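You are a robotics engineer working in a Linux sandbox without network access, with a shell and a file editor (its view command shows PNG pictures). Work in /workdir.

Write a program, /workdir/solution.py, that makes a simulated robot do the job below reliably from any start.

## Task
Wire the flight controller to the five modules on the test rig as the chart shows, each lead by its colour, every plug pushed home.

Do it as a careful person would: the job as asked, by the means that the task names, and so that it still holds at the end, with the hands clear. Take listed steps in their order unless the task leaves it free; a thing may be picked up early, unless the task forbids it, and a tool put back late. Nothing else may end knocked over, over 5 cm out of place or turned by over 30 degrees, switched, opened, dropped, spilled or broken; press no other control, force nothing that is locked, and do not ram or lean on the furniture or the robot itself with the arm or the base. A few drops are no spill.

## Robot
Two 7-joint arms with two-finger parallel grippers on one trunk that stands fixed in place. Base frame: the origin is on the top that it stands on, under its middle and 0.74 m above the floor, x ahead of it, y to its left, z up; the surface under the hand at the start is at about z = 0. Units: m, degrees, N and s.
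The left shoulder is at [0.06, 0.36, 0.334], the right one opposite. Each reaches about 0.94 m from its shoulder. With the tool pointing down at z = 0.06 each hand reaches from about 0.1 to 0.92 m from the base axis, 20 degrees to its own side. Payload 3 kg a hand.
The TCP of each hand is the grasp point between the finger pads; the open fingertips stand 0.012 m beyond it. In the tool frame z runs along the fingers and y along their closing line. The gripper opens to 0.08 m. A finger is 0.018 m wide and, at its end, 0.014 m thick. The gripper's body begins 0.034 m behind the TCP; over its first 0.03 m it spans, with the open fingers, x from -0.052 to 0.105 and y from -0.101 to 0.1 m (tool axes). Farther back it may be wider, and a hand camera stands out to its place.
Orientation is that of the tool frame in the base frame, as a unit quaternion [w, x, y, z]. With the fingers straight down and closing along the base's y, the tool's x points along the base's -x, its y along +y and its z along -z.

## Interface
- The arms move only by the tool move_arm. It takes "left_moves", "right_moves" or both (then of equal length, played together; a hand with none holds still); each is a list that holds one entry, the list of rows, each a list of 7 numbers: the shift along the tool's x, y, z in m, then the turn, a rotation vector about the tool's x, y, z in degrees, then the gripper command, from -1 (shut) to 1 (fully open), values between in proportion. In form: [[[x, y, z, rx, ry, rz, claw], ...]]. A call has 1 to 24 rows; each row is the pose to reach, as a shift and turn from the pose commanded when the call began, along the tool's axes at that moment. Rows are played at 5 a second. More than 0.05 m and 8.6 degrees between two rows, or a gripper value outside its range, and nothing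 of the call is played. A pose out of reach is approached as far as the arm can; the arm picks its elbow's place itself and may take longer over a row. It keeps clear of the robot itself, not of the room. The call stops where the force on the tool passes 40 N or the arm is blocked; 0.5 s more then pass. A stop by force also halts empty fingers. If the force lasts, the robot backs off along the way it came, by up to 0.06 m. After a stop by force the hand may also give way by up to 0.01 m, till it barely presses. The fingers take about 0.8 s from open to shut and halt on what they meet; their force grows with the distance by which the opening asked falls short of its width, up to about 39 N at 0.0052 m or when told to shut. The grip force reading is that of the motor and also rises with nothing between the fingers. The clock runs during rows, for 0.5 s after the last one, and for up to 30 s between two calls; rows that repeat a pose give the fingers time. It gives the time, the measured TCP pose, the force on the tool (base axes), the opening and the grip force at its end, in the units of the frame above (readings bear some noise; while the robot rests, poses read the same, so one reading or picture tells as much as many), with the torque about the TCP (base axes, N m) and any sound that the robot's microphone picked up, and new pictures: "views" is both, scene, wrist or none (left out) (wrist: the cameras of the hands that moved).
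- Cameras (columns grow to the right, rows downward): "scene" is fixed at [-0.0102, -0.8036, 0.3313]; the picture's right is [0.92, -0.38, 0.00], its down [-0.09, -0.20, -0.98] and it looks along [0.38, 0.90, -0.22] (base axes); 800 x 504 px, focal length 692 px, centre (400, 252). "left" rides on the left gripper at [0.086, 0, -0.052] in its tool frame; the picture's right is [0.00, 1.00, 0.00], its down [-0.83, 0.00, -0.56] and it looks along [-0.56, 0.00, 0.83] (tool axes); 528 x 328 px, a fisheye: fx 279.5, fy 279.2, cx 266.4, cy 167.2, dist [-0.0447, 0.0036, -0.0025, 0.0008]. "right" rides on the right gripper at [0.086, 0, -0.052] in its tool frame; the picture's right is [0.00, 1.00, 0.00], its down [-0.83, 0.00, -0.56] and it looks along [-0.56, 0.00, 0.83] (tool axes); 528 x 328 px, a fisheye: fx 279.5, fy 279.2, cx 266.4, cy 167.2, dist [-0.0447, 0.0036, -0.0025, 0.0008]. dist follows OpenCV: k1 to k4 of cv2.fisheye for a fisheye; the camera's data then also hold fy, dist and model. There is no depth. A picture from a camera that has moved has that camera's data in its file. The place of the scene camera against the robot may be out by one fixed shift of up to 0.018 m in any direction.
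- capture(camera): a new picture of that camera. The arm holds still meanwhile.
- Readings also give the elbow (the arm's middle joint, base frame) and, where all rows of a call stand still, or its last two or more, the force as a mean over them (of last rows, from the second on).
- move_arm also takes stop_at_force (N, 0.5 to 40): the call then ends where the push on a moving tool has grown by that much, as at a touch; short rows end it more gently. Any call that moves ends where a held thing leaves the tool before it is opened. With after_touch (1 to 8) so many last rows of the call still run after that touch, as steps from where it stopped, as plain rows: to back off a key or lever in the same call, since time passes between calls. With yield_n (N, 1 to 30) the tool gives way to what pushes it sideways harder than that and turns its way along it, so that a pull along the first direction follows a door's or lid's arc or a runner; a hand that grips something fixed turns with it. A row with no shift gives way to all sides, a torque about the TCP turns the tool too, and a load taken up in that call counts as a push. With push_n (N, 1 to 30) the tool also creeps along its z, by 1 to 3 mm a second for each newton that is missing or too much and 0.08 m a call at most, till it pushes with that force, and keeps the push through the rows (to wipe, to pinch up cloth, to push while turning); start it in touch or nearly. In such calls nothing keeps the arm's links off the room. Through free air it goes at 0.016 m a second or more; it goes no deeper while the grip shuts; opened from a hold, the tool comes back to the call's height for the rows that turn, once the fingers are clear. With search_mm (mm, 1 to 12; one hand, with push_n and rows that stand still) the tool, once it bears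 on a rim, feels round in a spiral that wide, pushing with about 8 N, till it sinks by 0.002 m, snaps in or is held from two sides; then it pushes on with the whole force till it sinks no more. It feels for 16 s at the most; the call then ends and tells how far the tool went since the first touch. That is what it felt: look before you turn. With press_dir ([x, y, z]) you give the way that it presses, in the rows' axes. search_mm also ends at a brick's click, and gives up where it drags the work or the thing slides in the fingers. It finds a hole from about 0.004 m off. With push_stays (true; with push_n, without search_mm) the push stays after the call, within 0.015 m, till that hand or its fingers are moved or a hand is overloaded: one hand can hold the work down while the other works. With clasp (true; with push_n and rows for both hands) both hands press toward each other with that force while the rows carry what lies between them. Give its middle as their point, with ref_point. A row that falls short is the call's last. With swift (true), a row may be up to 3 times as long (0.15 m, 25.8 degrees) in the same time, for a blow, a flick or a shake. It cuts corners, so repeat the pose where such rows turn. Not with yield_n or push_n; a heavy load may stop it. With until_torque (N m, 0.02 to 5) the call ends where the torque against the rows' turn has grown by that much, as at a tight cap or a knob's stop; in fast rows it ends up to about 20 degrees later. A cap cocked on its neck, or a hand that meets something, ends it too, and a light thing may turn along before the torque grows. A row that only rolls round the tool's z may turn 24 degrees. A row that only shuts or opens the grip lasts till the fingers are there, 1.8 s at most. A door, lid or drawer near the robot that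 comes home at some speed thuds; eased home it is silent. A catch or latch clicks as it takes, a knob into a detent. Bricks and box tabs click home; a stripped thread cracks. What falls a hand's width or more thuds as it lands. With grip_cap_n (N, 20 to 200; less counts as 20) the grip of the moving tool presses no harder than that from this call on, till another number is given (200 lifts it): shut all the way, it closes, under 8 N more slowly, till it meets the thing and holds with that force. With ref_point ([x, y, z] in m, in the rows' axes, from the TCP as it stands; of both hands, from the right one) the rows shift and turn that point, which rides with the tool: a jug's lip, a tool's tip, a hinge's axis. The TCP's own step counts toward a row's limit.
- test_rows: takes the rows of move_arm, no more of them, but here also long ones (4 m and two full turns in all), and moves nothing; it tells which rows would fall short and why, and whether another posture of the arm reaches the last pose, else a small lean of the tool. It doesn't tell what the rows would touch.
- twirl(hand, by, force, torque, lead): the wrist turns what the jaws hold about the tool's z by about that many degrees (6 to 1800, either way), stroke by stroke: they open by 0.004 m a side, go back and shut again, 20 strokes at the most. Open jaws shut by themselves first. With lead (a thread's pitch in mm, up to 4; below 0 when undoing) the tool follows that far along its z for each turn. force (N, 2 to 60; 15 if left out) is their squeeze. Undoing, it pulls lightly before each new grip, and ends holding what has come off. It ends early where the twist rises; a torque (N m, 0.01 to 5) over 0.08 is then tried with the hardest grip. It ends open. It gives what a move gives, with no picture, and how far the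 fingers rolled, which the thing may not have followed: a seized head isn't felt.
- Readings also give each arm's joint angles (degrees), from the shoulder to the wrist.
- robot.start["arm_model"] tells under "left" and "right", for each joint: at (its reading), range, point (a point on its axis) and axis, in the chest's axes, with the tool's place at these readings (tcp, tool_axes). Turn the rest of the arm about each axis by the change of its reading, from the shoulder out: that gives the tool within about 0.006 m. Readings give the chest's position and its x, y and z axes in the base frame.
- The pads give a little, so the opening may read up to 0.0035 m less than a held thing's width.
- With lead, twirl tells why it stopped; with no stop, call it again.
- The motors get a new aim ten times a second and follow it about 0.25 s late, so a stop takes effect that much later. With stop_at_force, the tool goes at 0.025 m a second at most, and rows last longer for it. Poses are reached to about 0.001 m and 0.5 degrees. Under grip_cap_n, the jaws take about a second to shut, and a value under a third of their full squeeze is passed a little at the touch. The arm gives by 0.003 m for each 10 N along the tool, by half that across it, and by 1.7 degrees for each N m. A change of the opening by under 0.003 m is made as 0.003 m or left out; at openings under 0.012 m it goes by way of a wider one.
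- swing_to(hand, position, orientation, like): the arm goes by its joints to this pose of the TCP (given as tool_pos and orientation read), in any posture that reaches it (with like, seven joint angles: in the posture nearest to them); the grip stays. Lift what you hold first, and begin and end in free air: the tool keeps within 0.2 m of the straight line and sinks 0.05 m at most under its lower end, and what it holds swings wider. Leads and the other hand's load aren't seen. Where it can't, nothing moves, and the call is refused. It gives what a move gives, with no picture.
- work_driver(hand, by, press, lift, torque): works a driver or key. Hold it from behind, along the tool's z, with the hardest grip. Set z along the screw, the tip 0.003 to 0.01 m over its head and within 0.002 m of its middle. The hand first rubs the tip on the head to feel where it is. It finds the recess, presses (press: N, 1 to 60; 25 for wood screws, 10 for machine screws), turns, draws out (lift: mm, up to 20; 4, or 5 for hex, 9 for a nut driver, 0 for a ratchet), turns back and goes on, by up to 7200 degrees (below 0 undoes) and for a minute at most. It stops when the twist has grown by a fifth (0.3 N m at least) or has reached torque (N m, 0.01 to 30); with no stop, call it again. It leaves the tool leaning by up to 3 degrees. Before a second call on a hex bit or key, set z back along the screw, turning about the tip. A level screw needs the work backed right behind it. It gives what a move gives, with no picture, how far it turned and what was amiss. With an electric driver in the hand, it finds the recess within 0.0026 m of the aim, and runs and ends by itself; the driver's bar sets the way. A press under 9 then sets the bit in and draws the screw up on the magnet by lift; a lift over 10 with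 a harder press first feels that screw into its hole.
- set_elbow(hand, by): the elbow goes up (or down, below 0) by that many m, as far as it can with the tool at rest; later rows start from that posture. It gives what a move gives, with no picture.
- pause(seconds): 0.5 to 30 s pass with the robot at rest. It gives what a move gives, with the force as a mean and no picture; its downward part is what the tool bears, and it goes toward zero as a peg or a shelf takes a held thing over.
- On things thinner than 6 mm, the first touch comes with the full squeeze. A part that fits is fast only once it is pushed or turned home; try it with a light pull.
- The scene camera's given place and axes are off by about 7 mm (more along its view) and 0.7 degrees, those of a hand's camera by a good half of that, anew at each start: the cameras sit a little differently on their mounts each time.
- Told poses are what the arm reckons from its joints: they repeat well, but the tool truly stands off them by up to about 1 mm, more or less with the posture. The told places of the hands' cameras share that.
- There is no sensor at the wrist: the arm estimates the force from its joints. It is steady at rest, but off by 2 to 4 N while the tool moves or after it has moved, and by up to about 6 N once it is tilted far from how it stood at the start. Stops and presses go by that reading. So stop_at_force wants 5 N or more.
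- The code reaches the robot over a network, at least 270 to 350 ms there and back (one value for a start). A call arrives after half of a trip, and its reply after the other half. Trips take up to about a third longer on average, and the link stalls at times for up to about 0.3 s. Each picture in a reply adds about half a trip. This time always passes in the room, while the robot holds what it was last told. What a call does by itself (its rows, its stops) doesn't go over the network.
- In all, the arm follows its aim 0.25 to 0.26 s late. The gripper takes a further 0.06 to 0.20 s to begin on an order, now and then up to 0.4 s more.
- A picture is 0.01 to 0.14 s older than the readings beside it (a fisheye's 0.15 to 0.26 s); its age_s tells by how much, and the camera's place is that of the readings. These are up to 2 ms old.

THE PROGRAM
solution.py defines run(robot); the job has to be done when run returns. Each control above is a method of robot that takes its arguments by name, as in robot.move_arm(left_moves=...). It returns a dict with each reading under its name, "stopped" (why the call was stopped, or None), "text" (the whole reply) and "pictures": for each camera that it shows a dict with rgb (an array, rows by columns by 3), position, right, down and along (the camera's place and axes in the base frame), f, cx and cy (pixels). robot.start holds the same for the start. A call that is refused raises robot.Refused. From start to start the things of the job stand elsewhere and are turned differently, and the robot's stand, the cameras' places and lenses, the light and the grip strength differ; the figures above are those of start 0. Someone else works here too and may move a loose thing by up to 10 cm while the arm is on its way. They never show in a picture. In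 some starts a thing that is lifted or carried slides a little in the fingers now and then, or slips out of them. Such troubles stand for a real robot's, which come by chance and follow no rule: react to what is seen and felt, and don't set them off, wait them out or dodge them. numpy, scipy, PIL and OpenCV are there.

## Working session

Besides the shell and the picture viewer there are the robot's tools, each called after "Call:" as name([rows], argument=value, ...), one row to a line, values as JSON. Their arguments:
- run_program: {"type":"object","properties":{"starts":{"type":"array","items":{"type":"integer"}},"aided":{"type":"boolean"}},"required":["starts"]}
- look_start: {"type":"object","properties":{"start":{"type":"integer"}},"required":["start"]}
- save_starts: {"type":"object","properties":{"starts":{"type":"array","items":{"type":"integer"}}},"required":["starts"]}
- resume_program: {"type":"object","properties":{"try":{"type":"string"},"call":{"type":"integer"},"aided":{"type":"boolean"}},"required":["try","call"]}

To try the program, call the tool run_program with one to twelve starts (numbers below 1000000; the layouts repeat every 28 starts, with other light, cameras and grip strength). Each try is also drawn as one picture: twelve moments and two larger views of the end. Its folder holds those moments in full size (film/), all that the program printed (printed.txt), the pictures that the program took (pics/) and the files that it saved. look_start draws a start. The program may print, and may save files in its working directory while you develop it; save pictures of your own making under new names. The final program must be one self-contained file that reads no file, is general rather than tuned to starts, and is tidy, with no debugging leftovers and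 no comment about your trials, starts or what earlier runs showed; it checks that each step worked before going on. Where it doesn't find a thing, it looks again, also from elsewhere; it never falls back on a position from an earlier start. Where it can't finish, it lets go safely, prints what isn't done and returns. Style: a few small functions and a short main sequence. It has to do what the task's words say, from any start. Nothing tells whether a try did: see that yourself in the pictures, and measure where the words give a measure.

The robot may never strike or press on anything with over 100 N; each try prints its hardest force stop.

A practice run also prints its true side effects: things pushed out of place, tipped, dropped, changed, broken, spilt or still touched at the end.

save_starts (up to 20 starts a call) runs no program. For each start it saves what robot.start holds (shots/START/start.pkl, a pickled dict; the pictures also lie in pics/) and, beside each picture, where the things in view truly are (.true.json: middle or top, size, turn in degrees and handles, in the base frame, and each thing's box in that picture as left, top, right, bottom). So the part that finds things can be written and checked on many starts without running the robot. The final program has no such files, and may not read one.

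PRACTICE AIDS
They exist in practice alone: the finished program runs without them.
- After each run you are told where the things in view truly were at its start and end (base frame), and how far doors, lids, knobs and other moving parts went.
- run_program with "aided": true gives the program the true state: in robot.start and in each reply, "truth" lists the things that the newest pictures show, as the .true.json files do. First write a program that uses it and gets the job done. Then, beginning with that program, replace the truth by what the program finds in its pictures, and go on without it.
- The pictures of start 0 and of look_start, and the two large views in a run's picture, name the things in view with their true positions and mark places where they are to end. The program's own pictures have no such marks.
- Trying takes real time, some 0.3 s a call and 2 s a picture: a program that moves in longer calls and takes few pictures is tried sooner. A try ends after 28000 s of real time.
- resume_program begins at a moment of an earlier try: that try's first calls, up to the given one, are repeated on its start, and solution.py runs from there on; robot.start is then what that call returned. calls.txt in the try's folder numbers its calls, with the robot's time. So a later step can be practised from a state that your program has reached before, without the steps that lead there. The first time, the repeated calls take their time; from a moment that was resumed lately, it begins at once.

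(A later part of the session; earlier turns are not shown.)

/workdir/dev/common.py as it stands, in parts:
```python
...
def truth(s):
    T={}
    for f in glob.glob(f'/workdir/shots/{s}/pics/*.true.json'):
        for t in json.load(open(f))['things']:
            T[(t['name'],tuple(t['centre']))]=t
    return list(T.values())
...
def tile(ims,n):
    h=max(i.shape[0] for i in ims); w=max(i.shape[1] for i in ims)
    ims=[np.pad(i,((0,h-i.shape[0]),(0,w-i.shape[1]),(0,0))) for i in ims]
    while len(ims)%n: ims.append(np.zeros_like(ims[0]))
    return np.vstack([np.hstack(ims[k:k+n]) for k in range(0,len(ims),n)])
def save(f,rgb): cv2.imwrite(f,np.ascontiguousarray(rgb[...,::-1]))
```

View /workdir/pics/a.png

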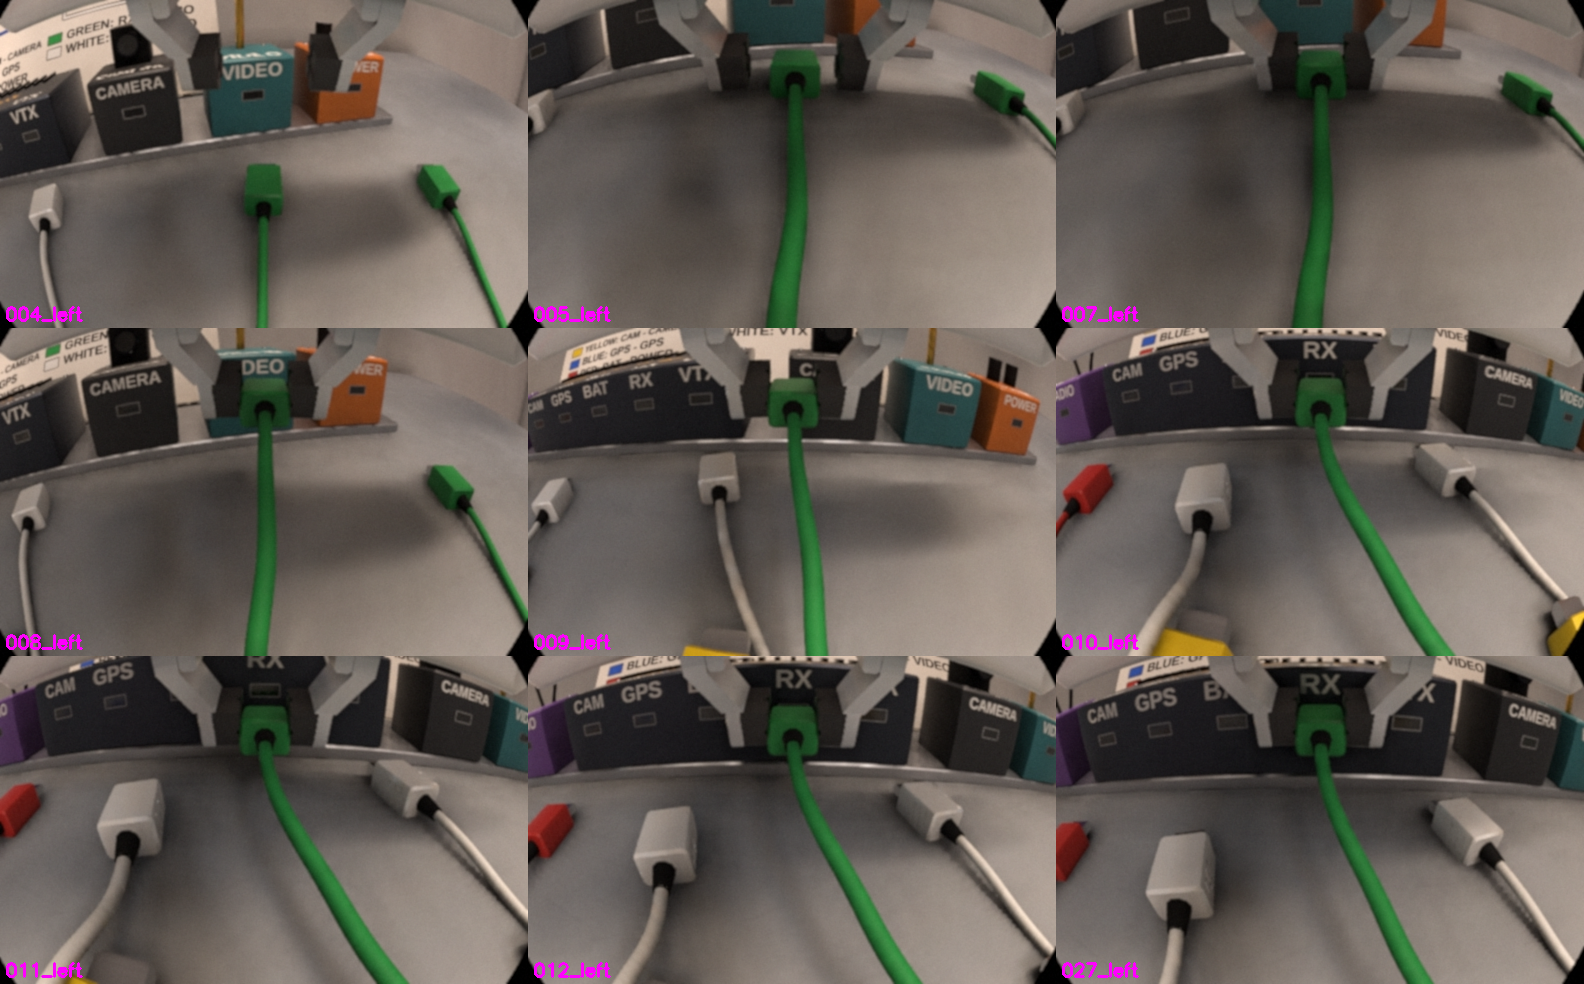

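```bash
mkdir -p /workdir/dev/parts; cd /workdir/dev/parts; cat > a_base.py <<'E'
"""Wires the flight controller to the five modules on the test rig as the chart shows.

All places are in the rig's frame: x points into the sockets, whose faces lie at x = 0,
y to the left and z up from the table. Lengths are in metres, angles in degrees.
"""
from collections import Counter, namedtuple
from itertools import product

import cv2
import numpy as np
from scipy import ndimage
from scipy.optimize import least_squares
from scipy.spatial.transform import Rotation

SIDES = {"left": 1, "right": -1}
HUES = {"red": 2, "orange": 23, "yellow": 49, "green": 131, "blue": 222, "purple": 270}
LEADS = ("red", "yellow", "green", "blue", "white")

# The rig's sockets from left to right; tilt is how far the hand has to lean back there
# to pass under what stands on the module.
Socket = namedtuple("Socket", "name y tilt")
SOCKETS = (Socket("GPS module", 0.2705, 21), Socket("RADIO", 0.185, 6), Socket("CAM", 0.105, -4),
           Socket("GPS", 0.065, -4), Socket("BAT", 0.025, -4), Socket("RX", -0.015, -4),
           Socket("VTX", -0.055, -4), Socket("CAMERA", -0.135, -4), Socket("VIDEO", -0.21, 16),
           Socket("POWER", -0.285, -4))
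SOCKET_Z = 0.036
RIG_END = 0.33

# A plug's frame lies in the middle of its body, with x toward the metal tip.
HALF_LENGTH, HALF_WIDTH, HALF_HEIGHT = 0.013, 0.009, 0.007
TIP = 0.023
RELIEF_RADIUS = 0.0035
LEAD_LENGTH = 0.37


class Setback(Exception):
    """A step did not work; the job goes on from a new look at the table."""


# ---------------------------------------------------------------- geometry

def frame(position, rotation):
    result = np.eye(4)
    result[:3, :3], result[:3, 3] = rotation, position
    return result


def pose(position, yaw=0.0, pitch=0.0):
    return frame(position, Rotation.from_euler("ZY", [yaw, -pitch], degrees=True).as_matrix())


def tool(position, yaw=0.0, tilt=0.0):
    """Pose of a hand whose fingers point down, leaning ahead by tilt, its camera behind."""
    return pose(position, yaw, tilt) @ np.diag([-1.0, 1, -1, 1])


def moved(start, shift):
    return frame(start[:3, 3] + shift, start[:3, :3])


def apply(transform, points):
    return np.asarray(points) @ transform[:3, :3].T + transform[:3, 3]


def row_between(start, goal):
    step = np.linalg.inv(start) @ goal
    return np.r_[step[:3, 3], Rotation.from_matrix(step[:3, :3]).as_rotvec(degrees=True)]


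def grid(xs, ys, zs=(0.0,)):
    return np.array(list(product(xs, ys, zs)))


def ramp(value, low, high):
    return np.clip((value - low) / (high - low), 0, 1)


def maximise(score, start, spread, count=600, rounds=8):
    """Random search that narrows round the best row; score rates many rows at once."""
    random = np.random.default_rng(0)
    best, spread = np.array(start, float), np.array(spread, float)
    for _ in range(rounds):
        rows = np.vstack([best, best + random.uniform(-1, 1, (count, len(best))) * spread])
        scores = score(rows)
        best, spread = rows[scores.argmax()], spread * 0.6
    return best, scores.max()


# ---------------------------------------------------------------- pictures

class View:
    """A hand camera's picture, white-balanced on the table, and the place it was taken from."""

    def __init__(self, hand, picture):
        self.hand, self.lens, self.masks = hand, picture, {}
        axes = np.stack([picture["right"], picture["down"], picture["along"]], 1)
        self.told = self.camera = frame(picture["position"], axes)
        rgb = picture["rgb"].astype(np.float32)
        self.rgb = rgb / np.median(rgb[20:200, 100:430].reshape(-1, 3), 0).clip(1)

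    def place(self, rig, mount):
        error = frame(mount[:3], Rotation.from_rotvec(mount[3:]).as_matrix())
        self.camera = np.linalg.inv(rig) @ self.told @ error
        return self

    def pixels(self, points):
        x, y, z = np.moveaxis(apply(np.linalg.inv(self.camera), points), -1, 0)
        radius = np.hypot(x, y) + 1e-12
        angle = np.arctan2(radius, z)
        scale = angle * np.polyval([*self.lens["dist"][::-1], 1], angle ** 2) / radius
        return np.stack([self.lens["cx"] + self.lens["f"] * scale * x,
                         self.lens["cy"] + self.lens["fy"] * scale * y], -1)

    def sample(self, image, points):
        u, v = np.moveaxis(self.pixels(points), -1, 0)
        return ndimage.map_coordinates(image, [v, u], order=1)

    def sees(self, points):
        """Whether the points are in the picture and not behind the open fingers."""
        u, v = np.moveaxis(self.pixels(points), -1, 0)
        off = abs(u - self.lens["cx"])
        return (off < 225) & (v > 2) & (v < np.where(off < 65, 290, 220))

    def mask(self, colour):
        """How much each pixel looks like this colour, from 0 to 1."""
        if colour not in self.masks:
            hue, saturation, value = cv2.split(cv2.cvtColor(self.rgb, cv2.COLOR_RGB2HSV))
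            if colour in HUES:
                off = abs((hue - HUES[colour] + 180) % 360 - 180)
                wide = 1.8 if colour in ("green", "blue") else 1
                mask = (ramp(off / wide, 17, 10) * ramp(saturation, 0.2, 0.4)
                        * ramp(value, 0.15, 0.3))
            elif colour == "white":
                ground = ndimage.grey_opening(ndimage.median_filter(value, 5), 61)
                mask = ramp(value / (ground + 0.01), 1.2, 1.45) * ramp(saturation, 0.3, 0.18)
            else:
                mask = ramp(value / (ndimage.uniform_filter(value, 31) + 0.01), 0.7, 0.4)
            self.masks[colour] = mask.astype(np.float32)
        return self.masks[colour]


E
cat > c_table.py <<'E'
# ---------------------------------------------------------------- plugs on the table

Plug = namedtuple("Plug", "colour x y heading score")

BODY = grid(np.linspace(-0.0115, 0.0115, 9), np.linspace(-0.0075, 0.0075, 6))
AROUND = np.vstack([grid(np.linspace(-0.012, 0.012, 9), (-0.0115, 0.0115)),
                    grid((-0.0155, 0.0155), (-0.008, -0.0065, 0.0065, 0.008))])
RELIEF = grid((-0.0155, -0.017, -0.0185), (-0.001, 0.001))
CORD = grid((-0.024, -0.027, -0.030), (-0.001, 0.001))


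def laid(rows, points):
    """The points of a plug's frame on the table, for each row of x, y and heading."""
    rows = np.atleast_2d(rows)
    turned = np.exp(1j * np.radians(rows[:, 2:])) * (points[:, 0] + 1j * points[:, 1])
    return np.stack([rows[:, :1] + turned.real, rows[:, 1:2] + turned.imag], -1)


class Table:
    """A map of the colours on the table, put together from views that look down."""

    def __init__(self, views, low, high, cell):
        self.low, self.cell = np.array(low), cell
        x, y = np.meshgrid(*(np.arange(a, b, cell) for a, b in zip(low, high)), indexing="ij")
        points = np.stack([x, y, np.full_like(x, HALF_HEIGHT)], -1)
        distance = np.array([np.where(view.sees(points), abs(y - view.camera[1, 3]), np.inf)
                             for view in views])
        open_table = np.isfinite(distance.min(0)) & ((x < -0.012) | (abs(y) > RIG_END + 0.03))
        nearest = distance.argmin(0)
        self.maps = {colour: open_table * np.choose(
            nearest, [view.sample(view.mask(colour), points) for view in views])
            for colour in (*LEADS, "black")}

    def read(self, colour, places):
        cells = np.moveaxis((places - self.low) / self.cell, -1, 0)
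        return ndimage.map_coordinates(self.maps[colour], cells, order=1)

    def likeness(self, colour, rows):
        def share(name, points):
            return self.read(name, laid(rows, points)).mean(1)
        return (share(colour, BODY) - 0.5 * share(colour, AROUND)
                + 0.25 * share("black", RELIEF) + 0.15 * share(colour, CORD))

    def plugs(self, colour):
        """The loose plugs of a colour, the clearest first."""
        filled = ndimage.uniform_filter(self.maps[colour], round(0.018 / self.cell))
        found = []
        for _ in range(5):
            peak = np.unravel_index(filled.argmax(), filled.shape)
            if filled[peak] < 0.5:
                break
            start = [*(self.low + np.array(peak) * self.cell), 0]
            fits = [maximise(lambda rows: self.likeness(colour, rows), np.add(start, [0, 0, turn]),
                             [0.008, 0.008, 50], 200) for turn in (0, 90, 180, -90)]
            (x, y, heading), score = max(fits, key=lambda fit: fit[1])
            if score > 0.6 and all(np.hypot(x - p.x, y - p.y) > 0.015 for p in found):
                found.append(Plug(colour, x, y, (heading + 180) % 360 - 180, score))
            cv2.circle(filled, (int(peak[1]), int(peak[0])), round(0.016 / self.cell), 0, -1)
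        return sorted(found, key=lambda plug: -plug.score)

    def clutter(self, plug, points, colours=LEADS):
        """The share of these points of the plug's frame that leads lie on."""
        places = laid(plug[1:4], points)
        return np.max([self.read(colour, places) for colour in colours], 0).mean()


E
cd /workdir; cat > dev/t1.py <<'E'
import sys,time; sys.path.insert(0,'dev')
import common as C, pickle
exec(open('dev/parts/a_base.py').read()+open('dev/parts/c_table.py').read())
np.set_printoptions(suppress=True,linewidth=200,precision=1)
CAL={0:([415,0.3],[1.6,3.4,-6,-1.9,1.5,-9],[-4.5,-2.7,-1.8,.6,-8.9,-5.8]),3:([415.2,-51.3],[-2.2,-2.3,13.7,-2.4,-5,4.6],[-4.3,1.8,4.1,-5.3,13.3,2.1]),
16:([465.2,-149.3],[-2.3,1.9,-5.9,3,5.9,4.2],[2.6,2.8,-8,-6.9,1.9,-10.8]),26:([464.6,-52.2],[1.9,-4.5,-.8,-5.2,1.2,5.3],[-5.3,2.7,-4.2,1.4,7.8,3.1])}
COL=dict(red=(255,0,0),yellow=(255,255,0),green=(0,255,0),blue=(60,60,255),white=(255,255,255),black=(0,0,0))
def draw(T,plugs):
    im=np.full((*T.maps['red'].shape,3),110.)
    for c,m in T.maps.items(): im=im*(1-m[...,None])+m[...,None]*np.array(COL[c])
    im=im.astype(np.uint8).copy()
    for p in plugs:
        q=(laid(p[1:4],np.array([[.013,.009],[.023,0],[.013,-.009],[-.013,-.009],[-.013,.009]]))[0]-T.low)/T.cell
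        cv2.polylines(im,[q[:,::-1].round().astype(np.int32)],True,(255,0,255),1)
    return im[::-1,::-1]
ims=[];ims2=[]
for s in CAL:
    L=pickle.load(open(f'runs/007_start{s}/log.pkl','rb')); rig=pose([*np.array(CAL[s][0])/1000,0])
    mk=lambda l:View(l['hand'],l['pic']).place(rig,np.array(CAL[s][1 if l['hand']=='left' else 2])/1000)
    tr=[(t['name'][:-5],t['centre'][0]-rig[0,3],t['centre'][1]-rig[1,3],t['yaw']+90) for t in C.truth(s) if 'plug' in t['name']]
    def err(p):
        t=min(tr,key=lambda t:np.hypot(t[1]-p.x,t[2]-p.y)); return '%s%s %.0f,%.0f,%.0f s%.2f'%(p.colour[0],'' if t[0]==p.colour else '!!',(p.x-t[1])*1000,(p.y-t[2])*1000,p.heading-t[3],p.score)
    t0=time.time()
    T=Table([mk(l) for l in L if l['tag']=='survey'],(-0.3,-0.52),(0.0,0.52),0.0015)
    P=[p for c in LEADS for p in T.plugs(c)]
    print(s,'%.1fs'%(time.time()-t0),' | '.join(map(err,P))); ims.append(draw(T,P))
    out=[]
    for l in L:
        if l['tag']=='top':
            v=mk(l); c=(l['tool'][0]-rig[:3,3])[:2]-[0.02,0]
            T=Table([v],c-0.07,c+0.07,0.0007); P=[p for k in LEADS for p in T.plugs(k) if np.hypot(p.x-c[0],p.y-c[1])<0.02]
            out+=map(err,P); ims2.append(draw(T,P))
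    print('   ',' | '.join(out))
C.save('pics/a.png',C.tile(ims,2)); C.save('pics/b.png',C.tile(ims2,8))
E
python3 dev/t1.py
```

```text
0 1.0s r 1,-1,-1 s1.37 | r 2,0,0 s1.36 | y 0,0,-1 s1.37 | y -2,-2,-27 s0.70 | g 0,-0,-1 s1.37 | g 1,1,0 s1.35 | b -36,98,1 s1.36 | b 1,0,0 s1.36 | w 1,-2,-3 s1.35 | w 1,-0,-1 s1.32 | w!! -204,-50,-63 s1.05 | w!! -203,-69,-81 s1.03 | w!! 8,35,113 s1.01
    b -34,98,0 s1.40 | r 2,-0,-0 s1.40 | b 1,1,0 s1.40 | r 1,2,1 s1.40 | w 1,-1,-1 s1.40 | y 2,-2,-0 s1.11 | g 2,-1,-1 s1.40 | g 3,1,-1 s1.40 | y 2,2,1 s1.38 | w 2,0,-1 s1.38
3 0.9s r 0,-1,2 s1.39 | r 0,-1,-1 s1.38 | y 2,-1,-0 s1.38 | y 2,-1,-1 s1.37 | g 1,-2,-1 s1.36 | g 2,-2,-0 s1.35 | b -0,-1,-1 s1.20 | b -2,-3,-9 s0.70 | w 3,-1,-0 s1.36 | w!! -229,-15,67 s1.03 | w!! -229,-42,-114 s1.02 | w!! -238,76,-51 s1.02
    b 0,-2,-1 s1.40 | b 1,-1,-0 s1.40 | r 1,-2,0 s1.39 | w 2,-1,1 s1.40 | g 1,-1,1 s1.40 | y 2,0,-0 s1.38 | y 2,-1,1 s1.39 | w 2,-1,1 s1.40 | r 1,-2,-1 s1.40
16 1.1s r 0,1,-2 s1.38 | r 1,1,-0 s1.36 | y 1,1,0 s1.38 | y 1,1,-1 s1.35 | g -1,1,-1 s1.37 | g -1,0,-0 s1.36 | b 2,1,1 s1.37 | b 1,2,-1 s1.37 | w!! -12,-20,-93 s0.90 | w!! 7,28,-81 s0.86 | w!! -12,-15,-74 s0.84 | w!! 29,17,-41 s0.76
    b 1,1,-0 s1.40 | b 2,-1,-1 s1.40 | r 1,1,-0 s1.39 | y 2,4,1 s1.38 | w 3,2,1 s1.32 | w 3,3,2 s1.39 | r 2,2,-0 s1.39
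26 1.0s r -0,-2,1 s1.39 | r 0,-2,-0 s1.38 | y -1,-3,-2 s1.37 | y -1,-1,0 s1.36 | g -1,-1,1 s1.37 | g -1,-2,-1 s1.36 | b -1,-3,-0 s1.39 | b -1,-1,-0 s1.37 | w!! -4,32,145 s0.91 | w -19,15,103 s0.82 | w!! -29,-14,77 s0.81 | w!! 21,-10,-164 s0.80
    b 2,-1,-0 s1.39 | r 0,-4,-1 s1.39 | b 1,-2,0 s1.39 | w 1,-2,2 s1.36 | r 1,-3,-1 s1.40 | w 2,-2,2 s1.38 | g 1,-1,0 s1.40 | y 1,-1,1 s1.38 | y 1,-1,-0 s1.37
```

View /workdir/pics/a.png

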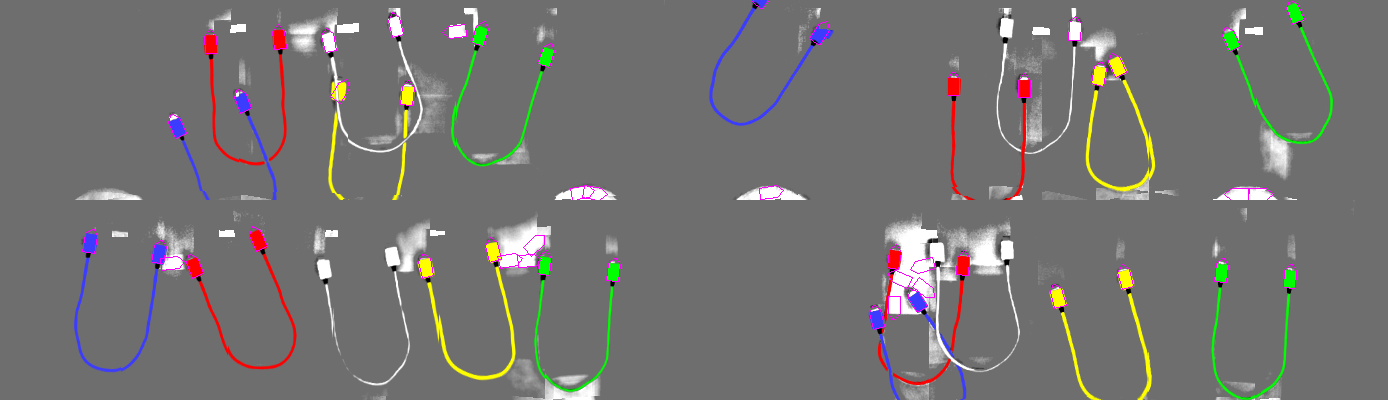

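```bash
cd /workdir; python3 - <<'E'
import re
f='dev/parts/a_base.py'; s=open(f).read()
s=s.replace("""                ground = ndimage.grey_opening(ndimage.median_filter(value, 5), 61)
                mask = ramp(value / (ground + 0.01), 1.2, 1.45) * ramp(saturation, 0.3, 0.18)
            else:
                mask = ramp(value / (ndimage.uniform_filter(value, 31) + 0.01), 0.7, 0.4)
""","""                mask = ramp(self.contrast, 1.15, 1.4) * ramp(saturation, 0.3, 0.18)
            else:
                mask = ramp(self.contrast, 0.6, 0.35)
""")
s=s.replace(""".clip(1)

    def place""",""".clip(1)
        value = self.rgb.max(2)
        ground = ndimage.percentile_filter(value[2::4, 2::4], 58, 15)
        self.contrast = value / (cv2.resize(ground, value.shape[::-1]) + 0.01)

    def place""")
open(f,'w').write(s)
f='dev/parts/c_table.py'; s=open(f).read()
s=s.replace("0.5 * share(colour, AROUND)","0.7 * share(colour, AROUND)")
open(f,'w').write(s)
E
python3 dev/t1.py; python3 - <<'E'
import cv2,numpy as np
a=cv2.imread('/workdir/pics/a.png');b=cv2.imread('/workdir/pics/b.png')
import sys; sys.path.insert(0,'/workdir/dev'); import common as C
cv2.imwrite('/workdir/pics/a.png',np.vstack([np.pad(a,((0,0),(0,b.shape[1]-a.shape[1]),(0,0))),b]))
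E
```

```text
0 0.9s r 1,-1,-1 s1.36 | r 2,0,0 s1.35 | y 0,0,-1 s1.37 | y 0,-0,-1 s0.65 | g 0,-0,-1 s1.36 | g 1,1,0 s1.35 | b 1,0,1 s1.35 | b -36,98,1 s1.35 | w 2,-0,-1 s1.31 | w 2,-2,-3 s1.23
    b -34,98,0 s1.39 | r 2,-0,-0 s1.40 | b 1,1,0 s1.40 | r 1,2,1 s1.40 | w 1,-0,1 s1.30 | y 2,-2,-0 s1.10 | g 2,-1,-1 s1.40 | g 3,1,-1 s1.40 | y 2,2,1 s1.37 | w 2,0,-2 s1.30
3 0.7s r 0,-1,2 s1.39 | r 0,-1,-1 s1.37 | y 2,-1,-0 s1.38 | y 2,-1,-1 s1.35 | g 1,-2,-1 s1.36 | g 2,-2,-0 s1.33 | b -0,-1,-1 s1.16 | b -2,-3,-8 s0.70 | w 3,-1,-1 s1.30 | w 2,-2,-1 s1.29
    b 0,-2,-1 s1.40 | b 1,-1,-0 s1.40 | r 1,-2,1 s1.39 | w 1,-2,0 s1.38 | g 1,-1,1 s1.40 | y 2,0,-0 s1.38 | y 2,-1,-1 s1.38 | w 2,-1,-0 s1.38 | r 1,-2,-1 s1.40
16 0.9s r 0,1,-2 s1.37 | r 1,1,-0 s1.34 | y 1,1,0 s1.38 | y 1,1,-1 s1.33 | g -0,1,-2 s1.37 | g -1,0,-0 s1.36 | b 2,1,1 s1.36 | b 1,2,-1 s1.36 | w 1,0,-3 s1.27 | w 1,1,1 s1.23
    b 1,1,-0 s1.40 | b 2,-1,-1 s1.40 | r 1,1,-1 s1.39 | y 2,4,1 s1.38 | w 3,2,1 s1.35 | w 3,2,0 s1.33 | r 2,2,0 s1.39
26 0.8s r -0,-2,1 s1.39 | r -0,-2,-0 s1.38 | y -1,-3,-2 s1.35 | y -1,-1,0 s1.35 | g -1,-1,1 s1.37 | g -1,-2,-1 s1.36 | b -1,-3,-0 s1.38 | b -1,-1,-0 s1.36 | w 1,-2,2 s1.32 | w 2,-3,-1 s1.26
    b 2,-1,-3 s1.38 | r 0,-3,-1 s1.39 | b 1,-2,0 s1.39 | w 1,-3,-1 s1.35 | r 1,-3,-1 s1.40 | w 1,-3,-0 s1.35 | g 1,-1,-0 s1.40 | y 1,-1,1 s1.37 | y 1,-1,-0 s1.36
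```

View /workdir/pics/a.png

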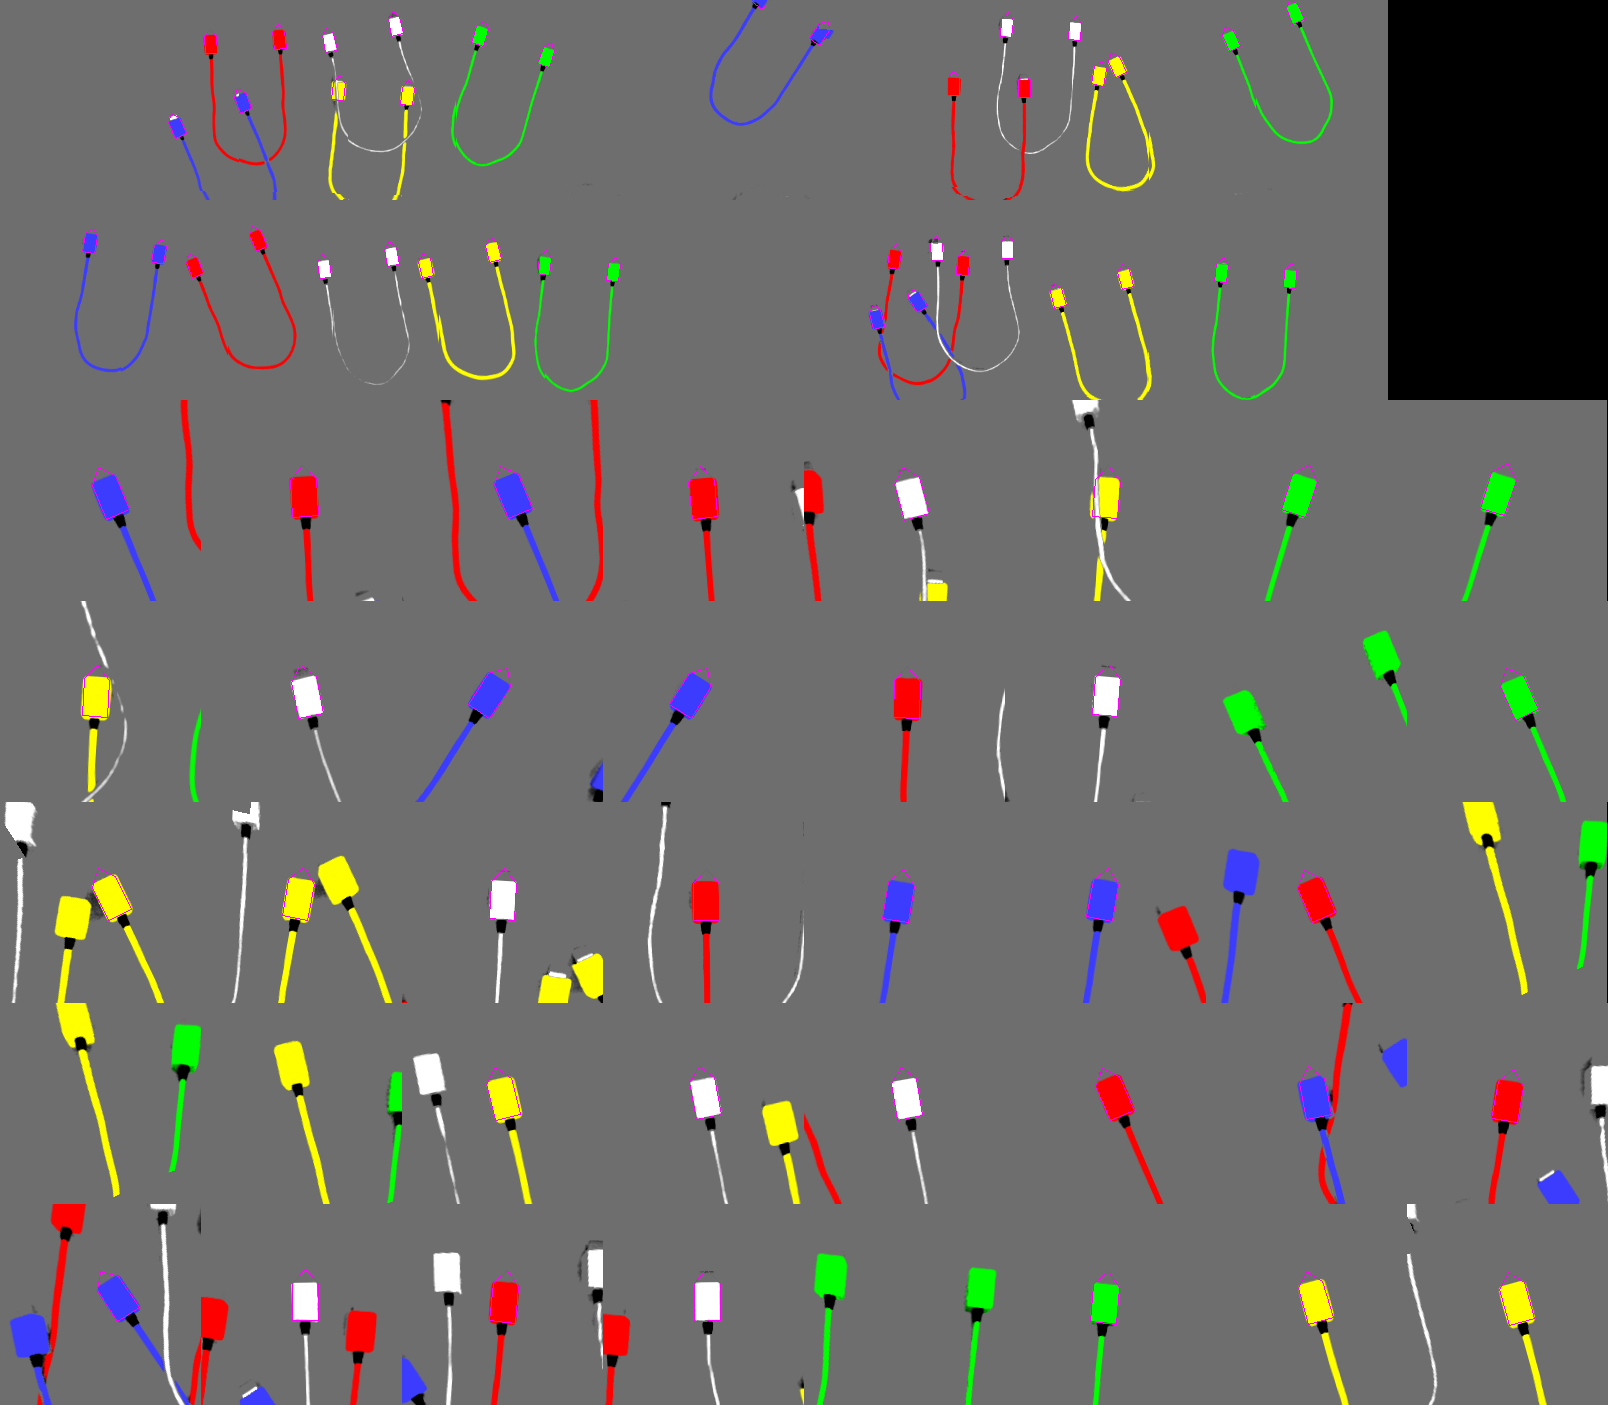

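```bash
cd /workdir; grep -n -i -B3 -A3 "heard" runs/005_start0/printed.txt | head -40; python3 - <<'E'
import pickle
d=pickle.load(open('/workdir/shots/0/start.pkl','rb')); print([k for k in d]); print(d['text'][:1500]); print(d['arm_model']['left'])
import glob,numpy as np
P=np.array([[*pickle.load(open(f,'rb'))['left_tool_pos'],*pickle.load(open(f,'rb'))['right_tool_pos']] for f in glob.glob('/workdir/shots/*/start.pkl')]); print(P.min(0),P.max(0))
E
```

```text
34-left t 35.9 p [ 0.3916 -0.0153  0.0438] err [-8.4  0.2  1. ] [ 0.04  0.44 -0.23] F [-22.6   3.3   3.5] w 0.0172 None real 1.2
35-   >> ["left joints allow a turn about the tool's z of: [320.0, -110.0]"] {'left_torque': [0.22, 0.11, 0.25], 'left_gripper_force': 38.9, 'right_torque': [0.07, 0.17, 0.07], 'right_gripper_force': 0.2}
36-left t 37.3 p [ 0.3954 -0.0154  0.044 ] err [-6.6  0.1  1.2] [ 0.07  0.44 -0.34] F [-18.4   3.    4.4] w 0.0172 None real 2.0
37:   >> ["left joints allow a turn about the tool's z of: [320.0, -110.0]", 'heard: snap'] {'left_torque': [0.21, 0.24, 0.19], 'left_gripper_force': 38.9, 'right_torque': [0.07, 0.19, 0.06], 'right_gripper_force': 0.0}
38-left t 38.7 p [ 0.3954 -0.0154  0.0441] err [-8.6  0.1  1.3] [ 0.04  0.55 -0.23] F [-22.5   4.3   4.9] w 0.0172 None real 1.5
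39-   >> ["left joints allow a turn about the tool's z of: [320.0, -110.0]"] {'left_torque': [0.2, 0.29, 0.29], 'left_gripper_force': 38.8, 'right_torque': [0.06, 0.19, 0.06], 'right_gripper_force': 0.1}
40-left t 39.9 p [ 0.3955 -0.0154  0.0441] err [-8.5  0.1  1.3] [ 0.04  0.57 -0.22] F [-22.6   4.2   5. ] w 0.0172 None real 1.9
['stopped', 'text', 'clock', 'left_tool_pos', 'left_orientation', 'left_ft_force', 'left_torque', 'left_grip_width', 'left_gripper_force', 'left_joint angles', 'left_elbow', 'right_tool_pos', 'right_orientation', 'right_ft_force', 'right_torque', 'right_grip_width', 'right_gripper_force', 'right_joint angles', 'right_elbow', 'chest position', 'chest axes', 'pictures', 'arm_model']
clock: 0.0
left_tool_pos: [0.5892, 0.3038, 0.3123]
left_orientation: [0.0, 0.0, 1.0, 0.0]
left_ft_force: [0.0, 0.0, 0.0]
left_torque: [0.0, 0.0, 0.0]
left_grip_width: 0.0799
left_gripper_force: 0.0
left_joint angles: [3.6, -1.5, 2.4, 123.3, 0.1, 58.1, 6.0]
left_elbow: [0.134, 0.352, 0.6519]
right_tool_pos: [0.5546, -0.2467, 0.3137]
right_orientation: [0.0, 0.0, 1.0, 0.0]
right_ft_force: [0.0, 0.0, 0.0]
right_torque: [0.0, 0.0, 0.0]
right_grip_width: 0.0799
right_gripper_force: 0.0
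right_joint angles: [7.1, -5.7, 5.7, 128.0, 0.7, 57.7, 12.4]
right_elbow: [0.109, -0.3459, 0.6568]
chest position: [0.0001, -0.0001, 0.3339]
chest axes: [[1.0, 0.0, 0.0], [0.0, 1.0, 0.0], [0.0, 0.0, 1.0]]
{'at': [3.6, -1.46, 2.44, 123.34, 0.07, 58.13, 6.0], 'range': [[-164.0, 164.0], [-99.0, 99.0], [-164.0, 164.0], [6.0, 174.0], [-164.0, 164.0], [-33.0, 179.0], [-209.0, 119.0]], 'point': [[0.06, 0.36, 0.0], [0.06, 0.36, 0.0], [0.0519, 0.3605, 0.3159], [0.134, 0.3518, 0.318], [0.5016, 0.3131, 0.1853], [0.5016, 0.3131, 0.1853], [0.5891, 0.3039, 0.0783]], 'axis': [[0.0, 0.0, -1.0], [0.0627, 0.998, 0.0], [0.0255, -0.0016, -0.9997], [0.1051, 0.9945, 0.0011], [-0.8445, 0.0887, 0.5281], [0.1045, 0.9945, 0.0], [0.0001, 0.0, 1.0]], 'slides': [False, False, False, False, False, False, False], 'tcp': [0.5891, 0.3039, -0.0217], 'tool_axes': [[-1.0, 0.0, 0.0001], [0.0, 1.0, 0.0], [-0.0001, 0.0, -1.0]]}
[ 0.4427 -0.0464  0.268   0.4194 -0.4974  0.2716] [ 0.6594  0.3418  0.3729  0.6133 -0.1136  0.3675]
```

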